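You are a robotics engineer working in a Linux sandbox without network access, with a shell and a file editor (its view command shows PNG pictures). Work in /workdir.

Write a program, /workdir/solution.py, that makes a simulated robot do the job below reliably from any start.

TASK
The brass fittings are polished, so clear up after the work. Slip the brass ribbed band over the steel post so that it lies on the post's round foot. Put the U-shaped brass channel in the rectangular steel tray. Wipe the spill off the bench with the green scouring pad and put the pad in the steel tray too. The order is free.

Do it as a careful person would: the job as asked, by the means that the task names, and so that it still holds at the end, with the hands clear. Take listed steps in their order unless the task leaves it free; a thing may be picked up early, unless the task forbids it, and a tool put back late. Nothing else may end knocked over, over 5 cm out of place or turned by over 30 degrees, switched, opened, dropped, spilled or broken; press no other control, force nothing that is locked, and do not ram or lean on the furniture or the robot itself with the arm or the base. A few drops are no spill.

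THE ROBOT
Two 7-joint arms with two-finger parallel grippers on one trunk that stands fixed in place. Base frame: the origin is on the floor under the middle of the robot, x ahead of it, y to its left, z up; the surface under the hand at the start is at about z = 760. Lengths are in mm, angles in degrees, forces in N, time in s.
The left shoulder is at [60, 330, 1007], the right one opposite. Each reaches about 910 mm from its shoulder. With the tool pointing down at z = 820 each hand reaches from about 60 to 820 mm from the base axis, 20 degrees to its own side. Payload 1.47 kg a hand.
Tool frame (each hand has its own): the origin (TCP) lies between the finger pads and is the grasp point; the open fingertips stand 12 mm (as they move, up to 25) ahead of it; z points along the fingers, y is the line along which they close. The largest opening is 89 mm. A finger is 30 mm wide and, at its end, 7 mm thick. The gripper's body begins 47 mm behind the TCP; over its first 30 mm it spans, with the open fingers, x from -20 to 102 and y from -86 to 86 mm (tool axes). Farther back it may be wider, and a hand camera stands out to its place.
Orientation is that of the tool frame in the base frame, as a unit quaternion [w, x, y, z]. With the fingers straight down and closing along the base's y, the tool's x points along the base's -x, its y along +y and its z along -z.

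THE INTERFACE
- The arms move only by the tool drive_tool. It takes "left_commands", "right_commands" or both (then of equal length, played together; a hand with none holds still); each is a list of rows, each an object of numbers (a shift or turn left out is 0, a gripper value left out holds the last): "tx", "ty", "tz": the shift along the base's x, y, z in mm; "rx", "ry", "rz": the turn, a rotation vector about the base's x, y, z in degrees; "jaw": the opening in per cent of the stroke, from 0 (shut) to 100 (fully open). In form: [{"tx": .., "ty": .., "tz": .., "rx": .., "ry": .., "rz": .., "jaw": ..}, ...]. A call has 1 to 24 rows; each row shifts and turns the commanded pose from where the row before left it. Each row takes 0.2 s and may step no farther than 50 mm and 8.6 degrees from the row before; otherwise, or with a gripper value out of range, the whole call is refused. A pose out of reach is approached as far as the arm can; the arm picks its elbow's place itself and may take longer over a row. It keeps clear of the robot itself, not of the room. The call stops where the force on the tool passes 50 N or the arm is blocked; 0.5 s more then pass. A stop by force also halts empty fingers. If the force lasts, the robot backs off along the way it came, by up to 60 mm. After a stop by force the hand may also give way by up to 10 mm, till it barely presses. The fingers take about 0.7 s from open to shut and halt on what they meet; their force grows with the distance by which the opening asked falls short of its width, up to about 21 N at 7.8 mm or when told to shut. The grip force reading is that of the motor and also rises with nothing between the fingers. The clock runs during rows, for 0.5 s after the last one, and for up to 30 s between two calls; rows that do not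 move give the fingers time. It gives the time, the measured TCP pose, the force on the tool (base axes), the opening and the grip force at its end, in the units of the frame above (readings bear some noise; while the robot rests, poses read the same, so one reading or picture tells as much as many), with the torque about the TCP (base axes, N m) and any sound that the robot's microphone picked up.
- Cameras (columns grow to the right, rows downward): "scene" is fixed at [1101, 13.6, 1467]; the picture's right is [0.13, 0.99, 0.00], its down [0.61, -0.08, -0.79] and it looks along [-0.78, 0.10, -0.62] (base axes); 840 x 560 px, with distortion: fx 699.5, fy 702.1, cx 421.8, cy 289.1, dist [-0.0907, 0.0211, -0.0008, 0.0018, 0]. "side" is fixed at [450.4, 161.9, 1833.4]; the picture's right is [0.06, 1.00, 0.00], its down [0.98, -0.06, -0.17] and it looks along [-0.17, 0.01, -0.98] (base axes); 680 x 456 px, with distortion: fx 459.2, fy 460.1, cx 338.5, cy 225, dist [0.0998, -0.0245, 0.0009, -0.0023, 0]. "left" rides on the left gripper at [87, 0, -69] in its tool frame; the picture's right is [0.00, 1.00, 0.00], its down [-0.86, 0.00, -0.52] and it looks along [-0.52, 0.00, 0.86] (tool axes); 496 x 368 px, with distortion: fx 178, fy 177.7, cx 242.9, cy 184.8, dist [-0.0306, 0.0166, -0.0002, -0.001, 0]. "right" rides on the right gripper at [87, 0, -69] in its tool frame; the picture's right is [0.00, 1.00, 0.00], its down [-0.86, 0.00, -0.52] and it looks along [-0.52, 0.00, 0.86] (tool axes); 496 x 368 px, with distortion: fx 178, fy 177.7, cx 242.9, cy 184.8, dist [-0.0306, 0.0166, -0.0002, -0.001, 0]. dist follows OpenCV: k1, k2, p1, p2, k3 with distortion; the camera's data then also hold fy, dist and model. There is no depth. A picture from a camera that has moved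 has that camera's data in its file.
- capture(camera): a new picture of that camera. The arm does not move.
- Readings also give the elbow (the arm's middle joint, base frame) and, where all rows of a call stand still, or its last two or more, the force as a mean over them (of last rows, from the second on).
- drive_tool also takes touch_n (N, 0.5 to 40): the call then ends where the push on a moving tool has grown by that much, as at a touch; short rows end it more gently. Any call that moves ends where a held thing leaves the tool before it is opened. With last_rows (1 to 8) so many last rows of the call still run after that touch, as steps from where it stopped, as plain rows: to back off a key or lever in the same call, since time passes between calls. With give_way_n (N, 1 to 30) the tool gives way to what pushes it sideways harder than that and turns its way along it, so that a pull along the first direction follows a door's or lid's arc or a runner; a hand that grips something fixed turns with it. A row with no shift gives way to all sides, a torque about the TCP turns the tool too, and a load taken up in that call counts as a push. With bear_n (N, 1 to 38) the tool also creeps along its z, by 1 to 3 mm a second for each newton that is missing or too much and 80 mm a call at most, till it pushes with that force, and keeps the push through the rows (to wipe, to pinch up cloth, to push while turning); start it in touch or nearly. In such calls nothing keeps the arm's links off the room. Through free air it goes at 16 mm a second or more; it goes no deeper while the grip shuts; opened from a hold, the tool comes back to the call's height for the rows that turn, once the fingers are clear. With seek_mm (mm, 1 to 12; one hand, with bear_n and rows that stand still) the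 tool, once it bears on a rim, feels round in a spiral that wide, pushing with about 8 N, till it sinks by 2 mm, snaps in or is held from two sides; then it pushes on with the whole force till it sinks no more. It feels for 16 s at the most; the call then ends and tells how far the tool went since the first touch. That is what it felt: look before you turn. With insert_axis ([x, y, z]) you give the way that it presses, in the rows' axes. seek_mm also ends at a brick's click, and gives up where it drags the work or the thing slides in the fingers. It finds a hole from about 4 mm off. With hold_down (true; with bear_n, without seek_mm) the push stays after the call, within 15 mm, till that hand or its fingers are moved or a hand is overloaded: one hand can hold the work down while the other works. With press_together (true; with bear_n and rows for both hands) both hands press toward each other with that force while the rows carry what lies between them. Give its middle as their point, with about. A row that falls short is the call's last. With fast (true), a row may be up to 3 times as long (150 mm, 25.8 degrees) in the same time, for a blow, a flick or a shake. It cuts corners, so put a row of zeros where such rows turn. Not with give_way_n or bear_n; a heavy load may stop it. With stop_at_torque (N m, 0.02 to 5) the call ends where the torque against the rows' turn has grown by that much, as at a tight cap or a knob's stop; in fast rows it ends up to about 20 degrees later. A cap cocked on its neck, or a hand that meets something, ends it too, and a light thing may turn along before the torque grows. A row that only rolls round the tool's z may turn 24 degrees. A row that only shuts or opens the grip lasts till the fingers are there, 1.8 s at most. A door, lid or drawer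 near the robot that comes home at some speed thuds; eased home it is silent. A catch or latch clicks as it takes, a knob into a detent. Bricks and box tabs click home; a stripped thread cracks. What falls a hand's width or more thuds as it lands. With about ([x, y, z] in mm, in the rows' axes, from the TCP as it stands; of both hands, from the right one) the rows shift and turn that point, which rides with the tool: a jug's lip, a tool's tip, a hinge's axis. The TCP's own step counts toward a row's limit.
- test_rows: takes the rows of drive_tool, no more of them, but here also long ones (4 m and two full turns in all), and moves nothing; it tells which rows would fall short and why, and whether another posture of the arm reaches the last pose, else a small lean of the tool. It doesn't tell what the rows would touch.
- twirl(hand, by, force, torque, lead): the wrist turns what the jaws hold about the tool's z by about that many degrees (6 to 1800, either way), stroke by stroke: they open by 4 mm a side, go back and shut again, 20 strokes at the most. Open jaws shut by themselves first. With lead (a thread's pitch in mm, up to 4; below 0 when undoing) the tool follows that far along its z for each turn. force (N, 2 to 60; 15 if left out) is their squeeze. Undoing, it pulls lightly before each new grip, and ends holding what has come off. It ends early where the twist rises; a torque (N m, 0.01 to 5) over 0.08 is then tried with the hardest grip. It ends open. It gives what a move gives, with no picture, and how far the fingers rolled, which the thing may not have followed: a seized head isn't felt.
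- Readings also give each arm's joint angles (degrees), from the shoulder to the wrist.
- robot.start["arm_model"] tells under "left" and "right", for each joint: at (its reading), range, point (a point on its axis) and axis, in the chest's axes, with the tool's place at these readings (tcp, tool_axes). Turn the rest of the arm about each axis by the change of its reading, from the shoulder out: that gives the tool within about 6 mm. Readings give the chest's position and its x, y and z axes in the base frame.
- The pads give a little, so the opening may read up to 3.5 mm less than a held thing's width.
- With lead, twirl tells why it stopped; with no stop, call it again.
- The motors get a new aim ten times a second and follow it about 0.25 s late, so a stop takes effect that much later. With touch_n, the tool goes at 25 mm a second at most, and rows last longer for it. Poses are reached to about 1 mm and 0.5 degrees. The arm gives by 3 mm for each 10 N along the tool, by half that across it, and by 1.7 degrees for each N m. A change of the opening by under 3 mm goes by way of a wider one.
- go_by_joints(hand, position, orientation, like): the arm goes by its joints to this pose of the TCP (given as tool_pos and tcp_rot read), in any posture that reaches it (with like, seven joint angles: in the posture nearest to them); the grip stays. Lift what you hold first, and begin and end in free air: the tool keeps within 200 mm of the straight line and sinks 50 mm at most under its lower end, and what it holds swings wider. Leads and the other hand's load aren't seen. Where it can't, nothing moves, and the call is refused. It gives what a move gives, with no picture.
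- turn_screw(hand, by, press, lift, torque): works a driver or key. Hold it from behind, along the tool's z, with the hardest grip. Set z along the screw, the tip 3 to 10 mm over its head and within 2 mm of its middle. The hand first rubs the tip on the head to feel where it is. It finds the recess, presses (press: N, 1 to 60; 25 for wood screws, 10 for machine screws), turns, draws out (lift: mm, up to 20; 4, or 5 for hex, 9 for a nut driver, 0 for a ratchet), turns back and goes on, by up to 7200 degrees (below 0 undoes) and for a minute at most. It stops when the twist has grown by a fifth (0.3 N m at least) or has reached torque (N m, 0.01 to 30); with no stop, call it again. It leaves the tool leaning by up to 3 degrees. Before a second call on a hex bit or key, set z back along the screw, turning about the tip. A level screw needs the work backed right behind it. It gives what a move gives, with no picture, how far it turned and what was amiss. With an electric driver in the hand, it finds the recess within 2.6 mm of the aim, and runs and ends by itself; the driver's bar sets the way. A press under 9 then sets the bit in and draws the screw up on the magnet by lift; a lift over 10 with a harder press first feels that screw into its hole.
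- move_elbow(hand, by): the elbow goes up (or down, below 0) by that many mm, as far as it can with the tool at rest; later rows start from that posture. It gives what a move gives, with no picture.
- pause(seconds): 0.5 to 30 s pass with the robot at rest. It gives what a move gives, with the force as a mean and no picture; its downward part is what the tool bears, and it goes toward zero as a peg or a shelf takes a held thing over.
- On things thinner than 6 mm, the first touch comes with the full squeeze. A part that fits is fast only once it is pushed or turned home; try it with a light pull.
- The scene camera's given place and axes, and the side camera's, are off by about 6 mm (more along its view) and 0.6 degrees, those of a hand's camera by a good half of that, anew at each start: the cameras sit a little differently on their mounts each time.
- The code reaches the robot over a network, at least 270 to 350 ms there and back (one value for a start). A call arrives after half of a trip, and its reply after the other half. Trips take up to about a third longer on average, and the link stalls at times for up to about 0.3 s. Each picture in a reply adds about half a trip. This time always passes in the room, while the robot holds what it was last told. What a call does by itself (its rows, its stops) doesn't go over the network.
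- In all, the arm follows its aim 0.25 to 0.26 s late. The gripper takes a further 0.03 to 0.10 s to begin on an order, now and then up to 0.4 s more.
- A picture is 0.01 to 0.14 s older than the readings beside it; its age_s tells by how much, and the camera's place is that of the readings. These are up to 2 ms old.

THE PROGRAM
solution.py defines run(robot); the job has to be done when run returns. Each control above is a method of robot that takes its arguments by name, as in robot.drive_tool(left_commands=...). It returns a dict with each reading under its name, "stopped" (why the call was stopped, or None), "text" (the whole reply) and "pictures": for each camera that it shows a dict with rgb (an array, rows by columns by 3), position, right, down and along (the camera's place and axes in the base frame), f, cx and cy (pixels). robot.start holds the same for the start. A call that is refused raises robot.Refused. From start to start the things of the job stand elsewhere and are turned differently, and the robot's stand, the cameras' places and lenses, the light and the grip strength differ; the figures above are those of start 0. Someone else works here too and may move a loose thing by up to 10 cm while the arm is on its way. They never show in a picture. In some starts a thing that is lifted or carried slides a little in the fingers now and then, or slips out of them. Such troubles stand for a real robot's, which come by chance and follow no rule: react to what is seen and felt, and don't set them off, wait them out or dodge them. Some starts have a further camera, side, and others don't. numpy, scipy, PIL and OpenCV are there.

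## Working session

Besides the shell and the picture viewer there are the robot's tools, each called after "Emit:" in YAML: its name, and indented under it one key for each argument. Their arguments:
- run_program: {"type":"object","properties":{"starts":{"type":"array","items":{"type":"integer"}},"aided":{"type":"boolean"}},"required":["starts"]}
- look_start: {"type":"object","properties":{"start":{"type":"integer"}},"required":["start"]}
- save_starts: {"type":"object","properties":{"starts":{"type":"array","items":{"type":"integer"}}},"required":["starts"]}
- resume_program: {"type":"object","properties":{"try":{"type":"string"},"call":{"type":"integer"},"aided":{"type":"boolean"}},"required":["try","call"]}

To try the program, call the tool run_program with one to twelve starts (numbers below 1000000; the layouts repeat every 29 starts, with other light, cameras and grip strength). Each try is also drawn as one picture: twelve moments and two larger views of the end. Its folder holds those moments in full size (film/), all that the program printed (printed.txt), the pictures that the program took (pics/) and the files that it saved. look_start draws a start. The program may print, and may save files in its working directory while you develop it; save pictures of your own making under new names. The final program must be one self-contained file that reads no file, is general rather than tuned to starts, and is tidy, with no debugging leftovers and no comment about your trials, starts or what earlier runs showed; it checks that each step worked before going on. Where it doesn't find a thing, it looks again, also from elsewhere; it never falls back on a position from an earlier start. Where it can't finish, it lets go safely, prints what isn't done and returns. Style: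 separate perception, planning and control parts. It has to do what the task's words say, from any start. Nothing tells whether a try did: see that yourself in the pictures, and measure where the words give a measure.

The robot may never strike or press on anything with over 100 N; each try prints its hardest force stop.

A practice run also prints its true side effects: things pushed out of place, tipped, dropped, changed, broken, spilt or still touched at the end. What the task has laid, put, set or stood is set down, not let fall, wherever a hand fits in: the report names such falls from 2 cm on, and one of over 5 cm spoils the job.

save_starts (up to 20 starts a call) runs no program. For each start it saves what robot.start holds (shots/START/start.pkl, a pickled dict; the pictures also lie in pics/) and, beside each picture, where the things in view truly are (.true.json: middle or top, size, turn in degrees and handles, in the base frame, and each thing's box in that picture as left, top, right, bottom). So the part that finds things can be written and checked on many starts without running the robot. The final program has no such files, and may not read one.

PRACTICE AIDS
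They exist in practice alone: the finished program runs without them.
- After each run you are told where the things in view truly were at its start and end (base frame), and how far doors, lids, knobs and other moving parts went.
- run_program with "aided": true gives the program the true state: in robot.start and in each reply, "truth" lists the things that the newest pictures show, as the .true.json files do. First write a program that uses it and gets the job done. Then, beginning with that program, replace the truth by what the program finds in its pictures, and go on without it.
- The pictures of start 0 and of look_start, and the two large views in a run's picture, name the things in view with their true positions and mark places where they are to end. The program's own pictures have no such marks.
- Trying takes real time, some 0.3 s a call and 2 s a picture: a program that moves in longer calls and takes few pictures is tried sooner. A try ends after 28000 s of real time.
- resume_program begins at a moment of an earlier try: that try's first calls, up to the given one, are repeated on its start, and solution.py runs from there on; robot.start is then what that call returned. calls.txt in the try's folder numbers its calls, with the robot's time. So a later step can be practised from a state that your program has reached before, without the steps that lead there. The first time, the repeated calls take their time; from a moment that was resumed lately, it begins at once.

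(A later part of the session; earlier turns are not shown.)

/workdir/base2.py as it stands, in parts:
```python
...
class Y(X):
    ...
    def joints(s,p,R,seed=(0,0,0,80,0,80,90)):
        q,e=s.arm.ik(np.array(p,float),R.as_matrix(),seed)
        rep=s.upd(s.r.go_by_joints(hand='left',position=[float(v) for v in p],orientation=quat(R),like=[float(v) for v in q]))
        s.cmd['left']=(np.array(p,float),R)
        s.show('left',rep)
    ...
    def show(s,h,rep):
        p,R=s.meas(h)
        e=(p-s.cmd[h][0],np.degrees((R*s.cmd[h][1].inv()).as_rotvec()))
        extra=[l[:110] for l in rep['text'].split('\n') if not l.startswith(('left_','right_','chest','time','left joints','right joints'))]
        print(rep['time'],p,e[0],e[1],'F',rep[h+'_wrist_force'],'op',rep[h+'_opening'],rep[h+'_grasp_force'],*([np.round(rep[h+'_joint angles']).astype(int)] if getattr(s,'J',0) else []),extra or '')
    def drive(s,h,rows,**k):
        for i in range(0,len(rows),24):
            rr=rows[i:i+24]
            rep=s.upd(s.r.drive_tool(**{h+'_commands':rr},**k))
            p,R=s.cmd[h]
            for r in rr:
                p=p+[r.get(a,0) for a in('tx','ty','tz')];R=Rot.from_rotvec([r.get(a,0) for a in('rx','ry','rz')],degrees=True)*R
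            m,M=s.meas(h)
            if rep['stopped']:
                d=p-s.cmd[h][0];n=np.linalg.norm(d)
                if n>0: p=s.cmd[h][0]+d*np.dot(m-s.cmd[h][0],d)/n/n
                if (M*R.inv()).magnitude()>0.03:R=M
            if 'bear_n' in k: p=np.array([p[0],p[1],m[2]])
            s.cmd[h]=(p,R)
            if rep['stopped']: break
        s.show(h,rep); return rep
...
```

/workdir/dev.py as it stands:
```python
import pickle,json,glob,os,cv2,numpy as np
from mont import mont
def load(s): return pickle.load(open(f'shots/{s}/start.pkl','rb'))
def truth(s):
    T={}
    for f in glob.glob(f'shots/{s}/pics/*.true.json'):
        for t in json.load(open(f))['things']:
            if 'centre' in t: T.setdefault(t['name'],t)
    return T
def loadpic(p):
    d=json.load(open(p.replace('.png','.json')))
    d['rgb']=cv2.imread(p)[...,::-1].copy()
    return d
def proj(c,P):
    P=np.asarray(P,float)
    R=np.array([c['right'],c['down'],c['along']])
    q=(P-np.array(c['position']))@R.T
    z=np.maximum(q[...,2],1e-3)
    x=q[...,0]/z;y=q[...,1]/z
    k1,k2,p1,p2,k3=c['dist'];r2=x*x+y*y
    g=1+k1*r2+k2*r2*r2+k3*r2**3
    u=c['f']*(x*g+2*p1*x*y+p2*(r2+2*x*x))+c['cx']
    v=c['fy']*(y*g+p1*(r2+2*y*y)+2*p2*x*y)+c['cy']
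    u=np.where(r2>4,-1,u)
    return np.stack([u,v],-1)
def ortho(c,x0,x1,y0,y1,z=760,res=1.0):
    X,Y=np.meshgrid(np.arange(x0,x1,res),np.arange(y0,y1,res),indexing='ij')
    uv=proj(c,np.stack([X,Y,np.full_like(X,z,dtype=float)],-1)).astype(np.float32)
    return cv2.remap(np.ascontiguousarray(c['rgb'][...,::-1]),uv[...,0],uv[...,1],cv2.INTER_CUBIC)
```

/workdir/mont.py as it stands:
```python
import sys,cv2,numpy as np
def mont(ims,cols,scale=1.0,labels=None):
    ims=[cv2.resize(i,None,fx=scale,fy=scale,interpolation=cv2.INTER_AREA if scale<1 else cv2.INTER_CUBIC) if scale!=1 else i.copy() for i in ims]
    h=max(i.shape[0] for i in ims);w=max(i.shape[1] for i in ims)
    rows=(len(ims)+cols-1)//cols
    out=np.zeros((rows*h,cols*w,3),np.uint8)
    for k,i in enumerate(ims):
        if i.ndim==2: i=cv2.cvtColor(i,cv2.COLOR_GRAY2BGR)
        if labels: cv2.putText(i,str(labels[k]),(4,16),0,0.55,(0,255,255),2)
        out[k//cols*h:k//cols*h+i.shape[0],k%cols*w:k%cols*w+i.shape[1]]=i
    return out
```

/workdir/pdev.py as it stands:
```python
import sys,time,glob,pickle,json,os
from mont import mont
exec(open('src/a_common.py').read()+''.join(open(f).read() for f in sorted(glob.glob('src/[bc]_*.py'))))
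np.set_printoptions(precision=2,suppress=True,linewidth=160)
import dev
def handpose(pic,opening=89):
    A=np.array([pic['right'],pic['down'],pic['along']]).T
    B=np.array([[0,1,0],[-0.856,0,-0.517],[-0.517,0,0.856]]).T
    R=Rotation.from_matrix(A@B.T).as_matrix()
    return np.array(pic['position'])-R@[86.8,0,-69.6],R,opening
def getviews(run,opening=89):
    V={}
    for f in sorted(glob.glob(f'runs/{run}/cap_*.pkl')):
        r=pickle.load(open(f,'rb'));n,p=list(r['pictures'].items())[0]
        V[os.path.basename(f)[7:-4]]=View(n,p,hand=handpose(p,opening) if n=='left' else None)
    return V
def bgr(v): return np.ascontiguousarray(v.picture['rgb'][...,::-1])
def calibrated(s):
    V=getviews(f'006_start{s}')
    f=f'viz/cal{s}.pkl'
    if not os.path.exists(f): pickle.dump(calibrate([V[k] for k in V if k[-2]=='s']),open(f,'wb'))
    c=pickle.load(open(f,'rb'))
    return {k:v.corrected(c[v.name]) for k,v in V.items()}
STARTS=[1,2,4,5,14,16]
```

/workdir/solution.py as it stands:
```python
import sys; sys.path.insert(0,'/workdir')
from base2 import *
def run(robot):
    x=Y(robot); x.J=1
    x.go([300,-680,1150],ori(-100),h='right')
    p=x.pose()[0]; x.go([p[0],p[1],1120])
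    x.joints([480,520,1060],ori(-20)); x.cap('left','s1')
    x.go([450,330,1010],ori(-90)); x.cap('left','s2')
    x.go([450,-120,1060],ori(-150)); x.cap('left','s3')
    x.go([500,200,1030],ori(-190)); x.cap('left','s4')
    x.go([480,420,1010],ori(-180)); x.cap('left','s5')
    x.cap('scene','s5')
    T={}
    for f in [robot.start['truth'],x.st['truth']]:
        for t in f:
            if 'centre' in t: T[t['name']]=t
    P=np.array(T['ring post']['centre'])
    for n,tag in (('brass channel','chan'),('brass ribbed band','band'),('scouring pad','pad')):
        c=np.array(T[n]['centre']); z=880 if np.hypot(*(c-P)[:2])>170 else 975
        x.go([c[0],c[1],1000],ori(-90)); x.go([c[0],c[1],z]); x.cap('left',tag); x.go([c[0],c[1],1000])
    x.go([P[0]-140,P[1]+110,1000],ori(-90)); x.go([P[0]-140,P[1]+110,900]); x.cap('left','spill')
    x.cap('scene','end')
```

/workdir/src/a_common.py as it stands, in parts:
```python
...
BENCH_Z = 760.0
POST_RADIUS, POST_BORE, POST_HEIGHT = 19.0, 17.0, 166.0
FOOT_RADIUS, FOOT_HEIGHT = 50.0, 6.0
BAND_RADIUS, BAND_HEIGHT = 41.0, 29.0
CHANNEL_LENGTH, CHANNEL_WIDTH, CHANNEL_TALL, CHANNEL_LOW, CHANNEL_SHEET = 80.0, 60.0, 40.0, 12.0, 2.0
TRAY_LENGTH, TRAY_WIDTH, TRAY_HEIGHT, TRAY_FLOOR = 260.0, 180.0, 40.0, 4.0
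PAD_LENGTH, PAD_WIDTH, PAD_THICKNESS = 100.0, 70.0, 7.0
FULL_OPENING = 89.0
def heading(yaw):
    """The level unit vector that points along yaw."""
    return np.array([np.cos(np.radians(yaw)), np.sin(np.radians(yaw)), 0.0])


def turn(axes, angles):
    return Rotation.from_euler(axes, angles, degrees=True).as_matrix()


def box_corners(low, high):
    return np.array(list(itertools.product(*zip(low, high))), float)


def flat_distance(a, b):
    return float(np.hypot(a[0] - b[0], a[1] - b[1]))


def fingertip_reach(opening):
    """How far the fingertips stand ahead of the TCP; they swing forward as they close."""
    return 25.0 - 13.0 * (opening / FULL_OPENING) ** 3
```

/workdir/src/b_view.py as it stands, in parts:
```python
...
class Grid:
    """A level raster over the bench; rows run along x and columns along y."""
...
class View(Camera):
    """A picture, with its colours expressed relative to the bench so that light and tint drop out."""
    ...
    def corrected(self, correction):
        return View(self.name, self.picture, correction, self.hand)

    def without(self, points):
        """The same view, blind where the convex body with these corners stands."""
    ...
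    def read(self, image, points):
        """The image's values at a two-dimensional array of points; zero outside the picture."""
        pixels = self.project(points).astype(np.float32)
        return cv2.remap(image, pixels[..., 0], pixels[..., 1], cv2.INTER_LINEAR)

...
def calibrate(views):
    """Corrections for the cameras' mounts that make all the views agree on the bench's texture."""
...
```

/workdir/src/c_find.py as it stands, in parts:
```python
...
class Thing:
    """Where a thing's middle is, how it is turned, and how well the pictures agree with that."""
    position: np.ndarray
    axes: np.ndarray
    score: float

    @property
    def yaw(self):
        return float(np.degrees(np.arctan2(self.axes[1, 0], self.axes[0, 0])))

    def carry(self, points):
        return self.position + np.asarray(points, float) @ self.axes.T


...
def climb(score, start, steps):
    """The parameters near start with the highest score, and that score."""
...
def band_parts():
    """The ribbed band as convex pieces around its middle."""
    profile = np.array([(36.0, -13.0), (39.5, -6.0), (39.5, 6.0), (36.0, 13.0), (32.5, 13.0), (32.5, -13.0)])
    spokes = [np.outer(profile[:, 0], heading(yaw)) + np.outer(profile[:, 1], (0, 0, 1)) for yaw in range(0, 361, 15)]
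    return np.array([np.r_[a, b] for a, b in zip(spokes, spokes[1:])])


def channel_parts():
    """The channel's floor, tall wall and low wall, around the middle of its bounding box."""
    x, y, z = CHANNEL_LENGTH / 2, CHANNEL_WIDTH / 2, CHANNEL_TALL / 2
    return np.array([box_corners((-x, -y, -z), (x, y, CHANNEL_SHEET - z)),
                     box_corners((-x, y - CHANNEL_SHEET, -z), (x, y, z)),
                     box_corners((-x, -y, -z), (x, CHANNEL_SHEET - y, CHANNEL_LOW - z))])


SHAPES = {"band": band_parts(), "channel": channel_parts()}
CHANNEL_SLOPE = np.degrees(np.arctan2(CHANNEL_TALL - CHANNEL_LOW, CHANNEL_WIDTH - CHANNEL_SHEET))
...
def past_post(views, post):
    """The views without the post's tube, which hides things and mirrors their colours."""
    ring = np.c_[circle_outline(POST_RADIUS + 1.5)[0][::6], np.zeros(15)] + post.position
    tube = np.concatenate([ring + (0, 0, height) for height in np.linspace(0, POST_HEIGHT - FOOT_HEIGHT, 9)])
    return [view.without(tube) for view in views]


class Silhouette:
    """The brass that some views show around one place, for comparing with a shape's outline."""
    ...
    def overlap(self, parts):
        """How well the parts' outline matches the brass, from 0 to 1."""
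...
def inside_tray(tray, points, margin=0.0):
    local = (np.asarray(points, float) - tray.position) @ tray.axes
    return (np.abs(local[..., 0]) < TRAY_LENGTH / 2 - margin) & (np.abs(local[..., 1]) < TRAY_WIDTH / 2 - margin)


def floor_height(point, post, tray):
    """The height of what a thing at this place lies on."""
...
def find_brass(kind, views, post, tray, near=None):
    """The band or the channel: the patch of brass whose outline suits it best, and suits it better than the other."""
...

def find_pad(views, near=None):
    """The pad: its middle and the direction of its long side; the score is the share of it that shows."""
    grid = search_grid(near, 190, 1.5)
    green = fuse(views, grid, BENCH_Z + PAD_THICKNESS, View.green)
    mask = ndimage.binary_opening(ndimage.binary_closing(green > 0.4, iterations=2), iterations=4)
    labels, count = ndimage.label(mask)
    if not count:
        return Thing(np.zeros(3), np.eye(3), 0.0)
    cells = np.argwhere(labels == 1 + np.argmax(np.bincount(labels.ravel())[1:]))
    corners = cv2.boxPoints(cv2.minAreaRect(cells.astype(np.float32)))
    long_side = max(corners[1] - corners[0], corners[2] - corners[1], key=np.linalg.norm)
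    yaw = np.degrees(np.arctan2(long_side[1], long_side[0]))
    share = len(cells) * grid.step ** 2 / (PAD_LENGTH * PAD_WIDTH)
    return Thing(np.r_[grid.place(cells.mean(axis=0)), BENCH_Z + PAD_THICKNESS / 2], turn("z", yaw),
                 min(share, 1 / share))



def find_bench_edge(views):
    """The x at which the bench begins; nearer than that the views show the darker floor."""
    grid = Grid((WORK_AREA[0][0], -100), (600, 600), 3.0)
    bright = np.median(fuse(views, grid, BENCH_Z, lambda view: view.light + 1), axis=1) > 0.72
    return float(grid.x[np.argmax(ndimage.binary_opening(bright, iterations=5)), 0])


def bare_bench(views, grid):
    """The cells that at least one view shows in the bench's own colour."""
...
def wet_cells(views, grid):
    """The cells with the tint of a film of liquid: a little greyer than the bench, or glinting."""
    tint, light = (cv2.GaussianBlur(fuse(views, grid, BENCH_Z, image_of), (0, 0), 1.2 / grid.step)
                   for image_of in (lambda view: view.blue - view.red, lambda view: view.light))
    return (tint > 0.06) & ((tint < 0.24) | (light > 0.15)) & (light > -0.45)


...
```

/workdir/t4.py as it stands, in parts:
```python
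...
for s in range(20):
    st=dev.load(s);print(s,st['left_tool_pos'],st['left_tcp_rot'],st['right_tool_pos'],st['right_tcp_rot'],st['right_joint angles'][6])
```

```bash
cd /workdir; python3 - <<'E'
s=open('src/c_find.py').read()
s=s.replace("""[(36.0, -13.0), (39.5, -6.0), (39.5, 6.0), (36.0, 13.0), (32.5, 13.0), (32.5, -13.0)]""","""[(35.0, -14.5), (39.5, -6.0), (39.5, 6.0), (35.0, 14.5), (33.0, 14.5), (33.0, -14.5)]""")
s=s.replace('''SHAPES = {"band": band_parts(), "channel": channel_parts()}''','''SHAPES = {"band": band_parts(), "channel": channel_parts(),
          "pad": box_corners((-0.5,) * 3, (0.5,) * 3)[None] * (PAD_LENGTH, PAD_WIDTH, PAD_THICKNESS)}''')
s=s.replace('''def find_pad(views''','''def refit_brass(kind, view, thing):
    """The thing as one close view shows it, starting from where it is believed to be."""
    silhouette = Silhouette([view], thing.position)

    def moved(change):
        return Thing(thing.position + (*change[:2], 0), turn("z", change[2]) @ thing.axes, 0.0)

    change, score = climb(lambda c: silhouette.overlap(moved(c).carry(SHAPES[kind])), (0, 0, 0), (3, 3, 3))
    return replace(moved(change), score=score)


def refit_held_band(view, band):
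    """The band in the fingers, which close along its y: it can slide between them and tip either way."""
    silhouette = Silhouette([view], band.position, reach=45)
    doubt = np.array([5.0, 5.0, 8.0, 8.0])

    def slid(change):
        return Thing(band.carry((change[0], 0, change[1])), band.axes @ turn("yx", change[2:]), 0.0)

    def score(change):
        return silhouette.overlap(slid(change).carry(SHAPES["band"])) - 0.004 * np.sum((change / doubt) ** 2)

    change, best = climb(score, np.zeros(4), 0.6 * doubt)
    return replace(slid(change), score=best)


def find_pad(views''')
s+='''

def footprint(grid, points, margin=0.0):
    """The cells within the margin of the points' convex outline."""
    cells = (np.reshape(points, (-1, 3))[:, 1::-1] - grid.low[::-1]) / grid.step
    outside = np.ones(grid.shape, np.uint8)
    cv2.fillConvexPoly(outside, cv2.convexHull(np.round(cells).astype(np.int32)), 0)
    return cv2.distanceTransform(outside, cv2.DIST_L2, 5) * grid.step <= margin


class Scene:
    """All that is known about the bench; a thing that hasn't been found is None."""

    grid = Grid(*WORK_AREA, 2.5)
    LEAST_SCORE = {"post": 0.4, "tray": 0.3, "band": 0.7, "channel": 0.7, "pad": 0.4}

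    def __init__(self, views):
        hand_views = [view for view in views if view.hand is not None]
        self.things = dict.fromkeys(self.LEAST_SCORE)
        self.edge = find_bench_edge(hand_views)
        self.spill = self.clutter = None
        for name in self.things:
            self.find(name, views)
        if self.post is None or self.tray is None:
            return
        self.find_spill(hand_views)
        foreign = ~bare_bench(past_post(views, self.post), self.grid) & ~self.accounted_for(self.grid)
        if self.spill is not None:
            foreign &= ~footprint(self.grid, self.spill, 10)
        self.clutter = ndimage.binary_opening(foreign, iterations=1)

    @property
    def post(self):
        return self.things["post"]

    @property
    def tray(self):
        return self.things["tray"]

    def find(self, name, views, near=None):
        """Looks for a thing in the views and takes note of it if they show it."""
        if name in ("band", "channel") and (self.post is None or self.tray is None):
            return None
        if name in ("band", "channel"):
            thing = find_brass(name, views, self.post, self.tray, near)
        else:
            thing = {"post": find_post, "tray": find_tray, "pad": find_pad}[name](views, near)
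        if thing.score < self.LEAST_SCORE[name]:
            return None
        self.things[name] = thing
        return thing

    def accounted_for(self, grid):
        """The cells that lie off the bench or under one of the things."""
        cells = (grid.x < self.edge + 8) | (grid.distance(self.post.position) < FOOT_RADIUS + 8)
        cells |= inside_tray(self.tray, grid.points(BENCH_Z), -14)
        for name, shape in SHAPES.items():
            if self.things[name] is not None:
                cells |= footprint(grid, self.things[name].carry(shape), 8)
        return cells

    def find_spill(self, views):
        patch = find_spill(past_post(views, self.post), self.grid, self.accounted_for(self.grid))
        self.spill = None if patch is None else self.grid.points(BENCH_Z)[patch]

    def wet_spots(self, views, area):
        """The points near the area that the views show wet, and the share of the area that they show at all."""
        views = past_post(views, self.post)
        grid = Grid(area.min(axis=0) - 40, area.max(axis=0) + 40, 1.0)
        inside = footprint(grid, area, 25) & ~self.accounted_for(grid)
        seen = np.any([view.seen(grid.points(BENCH_Z), 2.0) for view in views], axis=0)
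        wet = ndimage.binary_opening(wet_cells(views, grid) & inside & seen, iterations=1)
        return grid.points(BENCH_Z)[wet], float(seen[footprint(grid, area)].mean())

    def in_tray(self, name):
        thing = self.things[name]
        return thing is not None and bool(inside_tray(self.tray, thing.carry(SHAPES[name]), -6).all())

    def band_on_post(self):
        band = self.things["band"]
        return band is not None and band.axes[2, 2] > 0.9 and flat_distance(band.position, self.post.position) < 20
'''
open('src/c_find.py','w').write(s)
E
cat > src/d_plan.py <<'E'


# ======================================================================================
# Planning
# ======================================================================================

SHOULDER = np.array([60.0, 330.0, 1007.0])
TRAVEL_Z = BENCH_Z + POST_HEIGHT + 65       # the empty hand passes over the post at this height
CARRY_Z = BENCH_Z + TRAY_HEIGHT + 15        # the underside of a load passes over the low things at this height
CLUTTER_HEIGHT = 40.0
BAND_PICK_TILT, BAND_THREAD_TILT = 43.0, 47.0       # the hand has to lean this far to get past the post
BAND_AHEAD, POST_AHEAD = 1.5, 4.5                   # of the TCP, along the hand's yaw
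PAD_BITE = 44.0
PAD_HANG = 60.0


@dataclass(frozen=True)
class Pose:
    """A tool pose. The camera trails behind along yaw, which isn't wrapped; tilt leans the tool back over it."""
    position: np.ndarray
    yaw: float
    tilt: float = 0.0

    @property
    def axes(self):
        return turn("ZY", (self.yaw, 180 - self.tilt))

    def carry(self, points):
        return self.position + np.asarray(points, float) @ self.axes.T

    def shifted(self, offset):
        return replace(self, position=self.position + offset)

    def raised(self, by):
        return self.shifted(np.array([0, 0, by]))

    def at_height(self, z):
        return self.raised(z - self.position[2])

    def towards(self, other, share):
        return Pose(self.position + share * (other.position - self.position),
                    self.yaw + share * (other.yaw - self.yaw), self.tilt + share * (other.tilt - self.tilt))

    def holding(self, thing):
        """The thing in the tool's frame."""
        return Thing((thing.position - self.position) @ self.axes, self.axes.T @ thing.axes, thing.score)

    def placing(self, held):
        """A thing that is given in the tool's frame, in the base frame."""
        return Thing(self.carry(held.position), self.axes @ held.axes, held.score)


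@dataclass(frozen=True)
class Grasp:
    pose: Pose
    opening: float
    width: float


def bearing(vector):
    return float(np.degrees(np.arctan2(vector[1], vector[0])))


def pose_at(position, yaw, tilt=0.0):
    """The pose with its yaw wound the way that the last joint can follow."""
    outward = bearing(position - SHOULDER)
    return Pose(np.asarray(position, float), outward - (outward - yaw) % 360, tilt)


def interpolate(poses, step, angle=6.0):
    """The poses after the first, with others put in between so that no step is longer than given."""
    path = []
    for a, b in zip(poses, poses[1:]):
        count = int(np.ceil(max(np.linalg.norm(b.position - a.position) / step,
                                np.hypot(b.yaw - a.yaw, b.tilt - a.tilt) / angle, 1e-6)))
        path += [a.towards(b, (i + 1) / count) for i in range(count)]
    return path


def wrist_point(pose):
    along = pose.axes[:, 2]
    inward = np.r_[(SHOULDER - pose.position)[:2], 0]
    inward -= along * (inward @ along)
    return pose.position - 247 * along + 76 * inward / np.linalg.norm(inward)


def strain(pose):
    """A cost that grows as the arm comes near the end of its reach or of the last joint's range."""
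    wrist = wrist_point(pose) - SHOULDER
    twist = pose.yaw - bearing(pose.position - SHOULDER)
    excess = (np.linalg.norm(wrist) - 605, 230 - np.hypot(*wrist[:2]), 1.5 * (twist + 60), 1.5 * (-300 - twist))
    return float(np.sum(np.maximum(excess, 0) ** 2)) / 2


def within_reach(pose):
    """The pose, drawn in towards the shoulder if the arm can't get there."""
    while np.linalg.norm(wrist_point(pose) - SHOULDER) > 620:
        pose = pose.shifted(-5 * heading(bearing(pose.position - SHOULDER)))
    return pose


def box_surface(low, high, spacing=10.0):
    ticks = [np.linspace(a, b, int(np.ceil((b - a) / spacing)) + 1) for a, b in zip(low, high)]
    points = np.stack(np.meshgrid(*ticks, indexing="ij"), -1).reshape(-1, 3)
    return points[((points == low) | (points == high)).any(axis=1)]


HAND_BODY = np.concatenate([box_surface((-22, -55, -77), (22, 55, -47)),
                            box_surface((-38, -52, -150), (38, 52, -77), 15),
                            box_surface((-56, -17, -125), (-38, 17, -82)),
                            box_surface((20, -24, -100), (98, 24, -66)),
                            box_surface((98, -24, -100), (108, 24, -82)),
                            [46 * heading(yaw) - (0, 0, z) for yaw in range(0, 360, 20) for z in range(150, 290, 20)]])
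WRIST_BODY = np.array([62 * turn("yz", (pitch, yaw))[:, 0] for pitch in range(-75, 90, 30) for yaw in range(0, 360, 30)])


def hand_points(opening):
    """Points on the surface of the hand, in the tool's frame."""
    half, tip = opening / 2, fingertip_reach(opening)
    finger = np.concatenate([box_surface((-15, half, tip - 30), (15, half + 8, tip)),
                             box_surface((-15, half, tip - 45), (15, half + 18, tip - 28)),
                             box_surface((-15, half + 15, -100), (15, half + 42, tip - 54))])
    return np.concatenate([HAND_BODY, finger, finger * (1, -1, 1)])


def fingertip_depth(opening, tilt):
    """How far the lowest corner of the fingers lies under the TCP."""
    return fingertip_reach(opening) * np.cos(np.radians(tilt)) + 15 * abs(np.sin(np.radians(tilt)))


def load_points(name, held):
    """Points on the outside of a held thing, in the tool's frame."""
    corners = SHAPES[name].reshape(-1, 3)
    return held.carry(box_surface(corners.min(axis=0), corners.max(axis=0)) if name != "band" else corners[::2])


def pad_points(depth):
    """Points around the pinched pad, whose wings reach this far beyond the TCP."""
    return box_surface((-PAD_WIDTH / 2, -PAD_LENGTH / 2, 15), (PAD_WIDTH / 2, PAD_LENGTH / 2, depth))


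class Obstacles:
    """The things on the bench as upright prisms, each with a weight for how much it matters to stay clear."""

    def __init__(self, scene, *ignored):
        self.grid, self.post = scene.grid, scene.post
        cells, from_post = self.grid.points(BENCH_Z), self.grid.distance(scene.post.position)
        prisms = {"post": (from_post < POST_RADIUS, POST_HEIGHT, 4.0),
                  "foot": (from_post < FOOT_RADIUS, FOOT_HEIGHT, 0.5),
                  "tray": (inside_tray(scene.tray, cells, -2) & ~inside_tray(scene.tray, cells, 6), TRAY_HEIGHT, 1.0),
                  "clutter": (scene.clutter, CLUTTER_HEIGHT, 0.3)}
        for name, shape in SHAPES.items():
            if scene.things[name] is not None:
                points = scene.things[name].carry(shape)
                prisms[name] = (footprint(self.grid, points), points[..., 2].max() - BENCH_Z, 1.0)
        self.names = [name for name in prisms if name not in ignored]
        masks, heights, weights = zip(*(prisms[name] for name in self.names))
        self.distances = np.stack([self._signed_distance(mask) for mask in masks], -1)
        self.tops, self.weights = BENCH_Z + np.array(heights), np.array(weights)

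    def _signed_distance(self, mask):
        outside, inside = (np.minimum(cv2.distanceTransform(m.astype(np.uint8), cv2.DIST_L2, 5), 400)
                           for m in (~mask, mask))
        return (outside - inside) * self.grid.step

    def gaps(self, pose, points):
        """The distance of the hand, with these points, from each prism; negative inside."""
        points = np.concatenate([pose.carry(points), wrist_point(pose) + WRIST_BODY])
        cells = np.clip(np.round((points[:, :2] - self.grid.low) / self.grid.step).astype(int),
                        0, np.array(self.grid.shape) - 1)
        beside, above = self.distances[cells[:, 0], cells[:, 1]], points[:, 2:] - self.tops
        apart = np.hypot(np.maximum(beside, 0), np.maximum(above, 0)) + np.minimum(np.maximum(beside, above), 0)
        return apart.min(axis=0)

    def clearance(self, pose, points):
        """The least gap, leaving out the clutter, whose height is only a guess."""
        return min(gap for name, gap in zip(self.names, self.gaps(pose, points)) if name != "clutter")

    def crowding(self, pose, points, comfortable=22.0):
        return float(self.weights @ np.maximum(comfortable - self.gaps(pose, points), 0) ** 2)


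def cheapest(options):
    """The option with the least cost among (cost, option) pairs, or None."""
    return min(options, key=lambda pair: pair[0], default=(0, None))[1]


def choose_grasp(grasps, obstacles):
    """The best of some (dislike, grasp) pairs among those that the hand fits into."""
    options = []
    for dislike, grasp in grasps:
        points = hand_points(grasp.opening)
        if obstacles.clearance(grasp.pose, points) > 1:
            options.append((dislike + strain(grasp.pose) + obstacles.crowding(grasp.pose, points), grasp))
    return cheapest(options)


def plan_channel_grasp(scene):
    """Across the walls if the hand fits in that way, else from end to end."""
    channel = scene.things["channel"]
    heights = channel.carry(SHAPES["channel"])[..., 2]
    holds = [(12 * abs(shift), 1, (shift, 0, -14), CHANNEL_WIDTH) for shift in (0, -12, 12)]
    holds.append((900, 0, (0, 20, -12), CHANNEL_LENGTH))
    grasps = []
    for (dislike, axis, spot, width), side, tilt in itertools.product(holds, (90, -90), (0, 15, -15)):
        closing = channel.axes[:, axis]
        if abs(closing[2]) < 0.2:
            z = max(heights.min() + fingertip_depth(width, tilt) + 0.5, heights.max() - 30)
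            pose = pose_at(np.r_[channel.carry(spot)[:2], z], bearing(closing) + side, tilt)
            grasps.append((dislike + 25 * abs(tilt) + 0.2 * abs(pose.yaw + 150),
                           Grasp(pose, min(width + 20, FULL_OPENING), width)))
    return choose_grasp(grasps, Obstacles(scene, "channel", "foot"))


def plan_band_grasp(scene, tilt):
    """Across the lying band's diameter."""
    band = scene.things["band"]
    z = band.position[2] - BAND_HEIGHT / 2 + fingertip_depth(2 * BAND_RADIUS, tilt) + 1.0
    poses = [pose_at(np.r_[band.position[:2], z] - BAND_AHEAD * heading(yaw), yaw, tilt) for yaw in range(0, 360, 10)]
    return choose_grasp([(abs(pose.yaw + 80), Grasp(pose, FULL_OPENING, 2 * BAND_RADIUS)) for pose in poses],
                        Obstacles(scene, "band"))


def plan_pad_grasp(scene):
    """A pinch along the pad's length, a little towards the end that has less clutter around it."""
    pad = scene.things["pad"]
    along = heading(pad.yaw)
    ends = [np.sum(scene.clutter & (scene.grid.distance(pad.position + side * along * PAD_LENGTH / 2) < 60))
            for side in (1, -1)]
    spot = pad.position + 12 * along * (1 if ends[0] < ends[1] else -1)
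    z = floor_height(spot, scene.post, scene.tray) + PAD_THICKNESS + fingertip_reach(PAD_BITE)
    poses = [pose_at(np.r_[spot[:2], z], pad.yaw + side) for side in (90, -90)]
    return choose_grasp([(abs(pose.yaw + 90), Grasp(pose, PAD_BITE, 1.5 * PAD_THICKNESS)) for pose in poses],
                        Obstacles(scene, "pad", "foot"))


def plan_tray_place(scene, name, points, z, tilts, last):
    """Where to set a load down in the tray; unless it is the last, it goes to the near end and leaves room."""
    tray, obstacles = scene.tray, Obstacles(scene, name)
    near_end = np.sign(tray.axes[:, 0] @ (SHOULDER - tray.position))
    options = []
    for along, across, quarter, tilt in itertools.product(range(-80, 81, 10), range(-40, 41, 10), range(4), tilts):
        pose = pose_at(np.r_[tray.carry((along, across, 0))[:2], z], tray.yaw + 90 * quarter, tilt)
        dislike = strain(pose) + 0.3 * abs(pose.yaw + 170) + 0.5 * abs(across) + 12 * abs(tilt - tilts[0])
        dislike += 0 if last else 3 * (80 - along * near_end)
        options.append((dislike + obstacles.crowding(pose, points, 24), pose))
    return cheapest(options)


def plan_threading(scene):
    """The pose in which the held band lies on the post's foot."""
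    obstacles, points = Obstacles(scene, "post", "foot", "band"), hand_points(FULL_OPENING)
    z = scene.post.position[2] + fingertip_depth(2 * BAND_RADIUS, BAND_THREAD_TILT)
    poses = [pose_at(np.r_[scene.post.position[:2], z] - POST_AHEAD * heading(yaw), yaw, BAND_THREAD_TILT)
             for yaw in range(0, 360, 5)]
    return cheapest([(abs(pose.yaw + 80) + strain(pose) + obstacles.crowding(pose, points), pose) for pose in poses])


def plan_strokes(scene, wet, points, z):
    """A zigzag over the wet points, along the fold of the pad, and held back where the hand would meet something."""
    obstacles, middle = Obstacles(scene, "pad"), np.r_[wet.mean(axis=0)[:2], z]
    options = []
    for yaw in range(0, 360, 15):
        along, across = ((wet - middle) @ heading(yaw + side) for side in (0, 90))
        lanes = np.linspace(across.min() - 4, across.max() + 4, int(np.ptp(across) / 14) + 3)
        start, poses, cost = pose_at(middle, yaw), [], 0.0
        for i, lane in enumerate(lanes):
            reach = along[np.abs(across - lane) < max(25, np.abs(across - lane).min() + 1)]
            end = start.shifted(lane * heading(yaw + 90) + (reach.max() + 8 if i % 2 else reach.min() - 8) * heading(yaw))
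            share = next((s for s in np.linspace(1, 0, 11) if obstacles.clearance(start.towards(end, s), points) > 8), 0)
            poses.append(start.towards(end, share))
            cost += obstacles.crowding(end, points) + strain(end)
        options.append((cost / len(lanes) + 0.2 * abs(start.yaw + 90), poses))
    return cheapest(options)


def around_post(start, goal, post, radius):
    """Poses that lead from start to goal outside a circle about the post, on the robot's side of it."""
    def on_circle(pose, angle):
        return replace(pose, position=np.r_[(post.position + radius * heading(angle))[:2], pose.position[2]])

    angles = [bearing(pose.position - post.position) % 360 for pose in (start, goal)]
    spans = [flat_distance(pose.position, post.position) for pose in (start, goal)]
    first, last = (on_circle(pose, angle) if span < radius else pose
                   for pose, angle, span in zip((start, goal), angles, spans))
    way = np.sign(angles[1] - angles[0])
    meets, leaves = (angle + sign * way * np.degrees(np.arccos(min(radius / span, 1)))
                     for angle, span, sign in zip(angles, spans, (1, -1)))
    arc = np.linspace(meets, leaves, int(abs(leaves - meets) / 15) + 2) if (leaves - meets) * way > 0 else []
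    places = np.array([first.position, *(on_circle(first, angle).position for angle in arc), last.position])
    covered = np.r_[0, np.cumsum(np.linalg.norm(np.diff(places, axis=0), axis=1) + 1e-6)]
    return [replace(first.towards(last, share), position=place)
            for share, place in zip(covered / covered[-1], places)] + [goal]


def plan_route(start, goal, points, obstacles):
    """Poses that lead from start to goal at their height if the post leaves room for that, else over the post."""
    wanted = min(14, obstacles.clearance(start, points) - 2, obstacles.clearance(goal, points) - 2)
    for route in ([goal], *(around_post(start, goal, obstacles.post, radius) for radius in (130, 155, 185))):
        path = interpolate([start, *route], 10)
        if all(obstacles.clearance(pose, points) >= wanted and strain(pose) < 1500 for pose in path):
            return route
    over = BENCH_Z + POST_HEIGHT + 25 + start.position[2] - start.carry(points)[:, 2].min()
    return [within_reach(start.at_height(over)), within_reach(goal.at_height(over)), goal]
E
cat > src/e_control.py <<'E'


# ======================================================================================
# Control
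# ======================================================================================

PARKED = Pose(np.array([300.0, -680.0, 1150.0]), -100)
SURVEY = [Pose(np.array(place, float), yaw) for place, yaw in (
    ((480, 520, 1060), -20), ((450, 330, 1010), -90), ((450, -120, 1060), -150), ((500, 200, 1030), -190),
    ((480, 420, 1010), -180))]
WIDER_SURVEY = [Pose(np.array(place, float), yaw) for place, yaw in (
    ((420, 640, 1040), -200), ((620, 400, 1020), -90), ((560, 0, 1020), -100), ((340, 20, 1020), -260))]
ATTEMPTS = 5
TOUCH_FORCE, PAD_FORCE = 4.0, 8.0
DRY_AREA = 30       # wet square mm that count as wiped


class Setback(Exception):
    """A step hasn't gone as planned, and the bench has to be looked over anew."""


def row(shift, rotation):
    values = np.r_[shift, Rotation.from_matrix(rotation).as_rotvec(degrees=True)]
    return dict(zip(("tx", "ty", "tz", "rx", "ry", "rz"), map(float, values)))


class Hand:
    """One arm with its gripper; pose is where it was last told to be."""

    def __init__(self, robot, side):
        self.robot, self.side = robot, side
        self.readings = dict(robot.start)
        self.pose = Pose(self.position, bearing(-self.axes[:, 0]))

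    @property
    def position(self):
        return np.array(self.readings[self.side + "_tool_pos"], float)

    @property
    def axes(self):
        return Rotation.from_quat(np.roll(self.readings[self.side + "_tcp_rot"], -1)).as_matrix()

    @property
    def opening(self):
        return self.readings[self.side + "_opening"]

    @property
    def joints(self):
        return self.readings[self.side + "_joint angles"]

    def holds(self, width):
        return abs(self.opening - width) < 7 and self.readings[self.side + "_grasp_force"] > 6

    def drive(self, rows, **options):
        """Plays the rows and tells why they were stopped, if they were."""
        for first in range(0, len(rows), 24):
            self.readings = self.robot.drive_tool(**{self.side + "_commands": rows[first:first + 24]}, **options)
            if self.readings["stopped"]:
                return self.readings["stopped"]
        return None

    def try_move(self, *poses, step=40.0, **options):
        path = [self.pose, *interpolate([self.pose, *poses], step)]
        stopped = self.drive([row(b.position - a.position, b.axes @ a.axes.T) for a, b in zip(path, path[1:])], **options)
        self.pose = path[-1]
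        if stopped:
            nearest = min(interpolate(path, 1.0, 0.5), key=lambda pose: np.linalg.norm(pose.position - self.position)
                          + 60 * np.linalg.norm(pose.axes - self.axes))
            self.pose = replace(nearest, position=self.position)
        elif "bear_n" in options:
            self.pose = self.pose.at_height(self.position[2])
        return stopped

    def move(self, *poses, **options):
        stopped = self.try_move(*poses, **options)
        if stopped:
            raise Setback(f"the hand was stopped: {stopped}")

    def feel_down(self, z):
        """Sinks to this height or to the first touch, and tells how far above the height it has ended."""
        self.try_move(self.pose.at_height(z), step=5.0, touch_n=TOUCH_FORCE)
        return self.position[2] - z

    def arrive(self, pose):
        """Moves to the pose, slowly at the end, and takes out any offset that earlier stops have left."""
        distance = np.linalg.norm(pose.position - self.pose.position)
        if distance > 30:
            self.move(pose.towards(self.pose, 15 / distance))
        self.move(pose, step=6.0)
        self.settle()

    def settle(self):
        for _ in range(3):
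            shift, rotation = self.pose.position - self.position, self.pose.axes @ self.axes.T
            angle = np.degrees(Rotation.from_matrix(rotation).magnitude())
            if np.linalg.norm(shift) > 25 or angle > 8:
                raise Setback("the hand isn't where it was sent")
            if np.linalg.norm(shift) < 1.3 and angle < 0.7:
                return
            self.drive([row(shift, rotation), {}])

    def swing_to(self, pose, like):
        quaternion = np.roll(Rotation.from_matrix(pose.axes).as_quat(), 1)
        self.readings = self.robot.go_by_joints(hand=self.side, position=pose.position.tolist(),
                                                orientation=quaternion.tolist(), like=[float(v) for v in like])
        self.pose = pose if not self.readings["stopped"] else replace(pose, position=self.position)

    def grip(self, opening):
        self.drive([{"jaw": float(min(100 * opening / FULL_OPENING, 100))}])

    def pinch(self):
        """Shuts the fingers while they bear down, which gathers a soft thing into a fold."""
        self.drive([{}] * 3 + [{"jaw": 0}] + [{}] * 3, bear_n=PAD_FORCE)
        self.pose = self.pose.at_height(self.position[2])

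    def rise(self, z=TRAVEL_Z):
        """Goes straight up, as far as the reach allows that, and then stands the tool upright."""
        if self.pose.position[2] < z - 1:
            self.move(self.pose.at_height(max(self.pose.position[2], CARRY_Z + 45)), within_reach(self.pose.at_height(z)))
        if self.pose.tilt:
            self.move(within_reach(replace(self.pose, tilt=0.0)))


class Job:
    """The steps of the job, each of which checks its own outcome and raises Setback where that is amiss."""

    def __init__(self, robot):
        self.robot = robot
        self.hand = Hand(robot, "left")
        self.corrections = {}
        self.scene = None
        self.grasp = None           # by which the thing in the hand was taken
        self.spill_area = None
        self.wiped = False

    # ---- looking ----

    def look(self, camera="left"):
        picture = self.robot.capture(camera=camera)["pictures"][camera]
        hand = (self.hand.position, self.hand.axes, self.hand.opening) if camera == "left" else None
        return View(camera, picture, self.corrections.get(camera, np.zeros(6)), hand)

    def look_from(self, poses):
        views = []
        for pose in poses:
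            self.hand.move(pose)
            views.append(self.look())
        return views

    def survey(self):
        """Looks the whole bench over, and from further places too if something doesn't show."""
        first = SURVEY[0]
        outward = bearing(first.position - SHOULDER)
        self.hand.rise(first.position[2])
        self.hand.grip(FULL_OPENING)
        self.hand.swing_to(first, like=(-outward, 0, 0, 105, 0, 78, 180 + first.yaw - outward))
        views = [self.look(), *self.look_from(SURVEY[1:]), self.look("scene")]
        if not self.corrections:
            self.corrections = calibrate(views)
            views = [view.corrected(self.corrections[view.name]) for view in views]
        self.scene = Scene(views)
        if None in self.scene.things.values() or (self.scene.spill is None and self.spill_area is None):
            self.scene = Scene(views + self.look_from(WIDER_SURVEY))
        if self.scene.spill is not None:
            self.wiped = False
            known = [] if self.spill_area is None else [self.spill_area]
            self.spill_area = np.concatenate(known + [self.scene.spill])

    def recheck(self, name, views):
        """Whether the views show the post or the tray somewhere else than it was; the scene then follows them."""
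        before = self.scene.things[name]
        after = self.scene.find(name, views, before.position)
        if after is not None and (flat_distance(before.position, after.position) > 8
                                  or abs((after.yaw - before.yaw + 90) % 180 - 90) > 5):
            return True
        self.scene.things[name] = before
        return False

    def look_at(self, name):
        """Finds a thing anew from right above it."""
        place = self.scene.things[name].position
        self.hand.rise()
        self.hand.move(within_reach(pose_at(np.r_[place[:2], TRAVEL_Z], bearing(place - SHOULDER) - 90)))
        views = [self.look()]
        if self.scene.find(name, views, place) is None:
            raise Setback(f"the {name} is no longer where it was")
        self.recheck("post", views + [self.look("scene")])

    # ---- taking and carrying ----

    def reach_for(self, name, plan):
        """Brings the open hand over a thing and gives the grasp, once a last look has shown it still lying there."""
        for _ in range(3):
            self.look_at(name)
            thing, grasp = self.scene.things[name], plan(self.scene)
            if grasp is None:
                raise Setback(f"the hand has no room at the {name}")
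            hover = grasp.pose.at_height(max(CARRY_Z + 28, grasp.pose.position[2] + 50))
            self.hand.grip(grasp.opening)
            self.hand.move(within_reach(hover.at_height(TRAVEL_Z)))
            self.hand.arrive(hover)
            view = past_post([self.look()], self.scene.post)[0]
            seen = find_pad([view], thing.position) if name == "pad" else refit_brass(name, view, thing)
            turned = 0 if name == "band" else (seen.yaw - thing.yaw + 90) % 180 - 90
            if seen.score > 0.6 and flat_distance(seen.position, thing.position) < 7 and abs(turned) < 7:
                return grasp
        raise Setback(f"the {name} doesn't stay in place")

    def take(self, name, plan):
        """Takes a brass thing, lifts it to the carrying height and gives its place in the tool's frame."""
        grasp = self.reach_for(name, plan)
        if self.hand.feel_down(grasp.pose.position[2]) > 4:
            raise Setback(f"the fingers met something above the {name}")
        self.hand.grip(0)
        if not self.hand.holds(grasp.width):
            self.hand.grip(grasp.opening)
            raise Setback(f"the fingers didn't close on the {name} as they should")
        self.grasp, thing = grasp, self.scene.things[name]
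        held = self.hand.pose.holding(thing)
        self.carry(self.hand.pose.raised(CARRY_Z - thing.carry(SHAPES[name])[..., 2].min()), step=12.0)
        return held

    def carry(self, *poses, step=25.0):
        stopped = self.hand.try_move(*poses, step=step)
        self.check_hold()
        if stopped:
            raise Setback(f"the hand was stopped: {stopped}")

    def check_hold(self):
        if not self.hand.holds(self.grasp.width):
            raise Setback("the load has slipped from the fingers")

    def carry_to(self, name, goal, load):
        points = np.concatenate([hand_points(self.hand.opening), load])
        self.carry(*plan_route(self.hand.pose, goal, points, Obstacles(self.scene, name, "clutter")))

    def set_down(self, z, leeway):
        """Lowers the load till it bears on something, which has to be near the height z, and lets go."""
        if self.hand.feel_down(z - leeway) > 2 * leeway:
            self.check_hold()
            raise Setback("the load met something on the way down")
        self.check_hold()
        self.let_go()

    def let_go(self):
        self.hand.grip(self.grasp.opening)
        self.grasp = None
        self.hand.move(self.hand.pose.raised(30), step=8.0)

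    def put_in_tray(self, name, carried, laid, depth, tilts):
        """Carries the load to the tray and sets it down; it then reaches the given depth under the TCP."""
        other = "pad" if name == "channel" else "channel"
        points = np.concatenate([hand_points(self.grasp.opening), laid])
        height, z = self.hand.pose.position[2], self.scene.tray.position[2] + depth
        for _ in range(3):
            place = plan_tray_place(self.scene, name, points, z, tilts, last=self.scene.in_tray(other))
            self.carry_to(name, place.at_height(height), carried)
            if not self.recheck("tray", [self.look(), self.look("scene")]):
                break
        self.set_down(z, 12)
        self.hand.rise()
        self.hand.move(replace(self.hand.pose, position=np.r_[self.hand.pose.position[:2], TRAVEL_Z]))
        if self.scene.find(name, [self.look()], place.position) is None or not self.scene.in_tray(name):
            raise Setback(f"the {name} doesn't show in the tray")

    def recover(self):
        """Puts a load that is still held back where it was taken, and frees the hand."""
        if self.grasp is not None and self.hand.holds(self.grasp.width):
            origin = self.grasp.pose
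            height = TRAVEL_Z + 15 if self.hand.pose.position[2] > CARRY_Z + 70 else CARRY_Z + PAD_HANG
            self.carry(within_reach(self.hand.pose.at_height(height)), step=12.0)
            self.carry_to(None, origin.at_height(height), pad_points(PAD_HANG - 15))
            self.hand.feel_down(origin.position[2] - 12)
            self.let_go()
        self.grasp = None

    # ---- the steps ----

    def stow_channel(self):
        held = self.take("channel", plan_channel_grasp)
        load = load_points("channel", held)
        depth = self.hand.pose.position[2] - self.hand.pose.carry(load)[:, 2].min()
        self.put_in_tray("channel", load, load, depth, [self.hand.pose.tilt])

    def thread_band(self):
        held = self.take("band", lambda scene: plan_band_grasp(scene, BAND_PICK_TILT))
        level = self.hand.pose.holding(Thing(np.zeros(3), turn("z", self.hand.pose.yaw), 0.0))
        held = replace(held, axes=level.axes)
        height, over_post = self.hand.pose.position[2], BENCH_Z + POST_HEIGHT + 42
        for _ in range(3):
            seat = plan_threading(self.scene)
            before_post = seat.shifted(-130 * heading(seat.yaw))
            self.carry_to("band", before_post.at_height(height), load_points("band", held))
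            self.carry(before_post.at_height(over_post))
            height = over_post
            if not self.recheck("post", [self.look(), self.look("scene")]):
                break
        for _ in range(3):
            self.carry(seat.at_height(over_post), step=12.0)
            self.hand.settle()
            band = refit_held_band(self.look(), self.hand.pose.placing(held))
            ahead = (band.position - self.hand.pose.position) @ heading(seat.yaw)
            if band.score < 0.6 or band.axes[2, 2] < np.cos(np.radians(14)) or not -5 < ahead < 14:
                raise Setback("the band has slid too far in the fingers")
            self.carry(self.hand.pose.shifted((POST_AHEAD - max(ahead + 3, 2)) * heading(seat.yaw)), step=5.0)
            above_foot = self.hand.feel_down(seat.position[2] - 10) - 10
            self.check_hold()
            if above_foot < 14:
                break
            self.carry(self.hand.pose.at_height(over_post), step=6.0)
        else:
            raise Setback("the band doesn't go down the post")
        self.hand.grip(FULL_OPENING)
        self.grasp = None
        self.hand.move(self.hand.pose.shifted(np.array([0, 0, 12]) - 12 * heading(seat.yaw)), step=5.0)
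        self.hand.rise()
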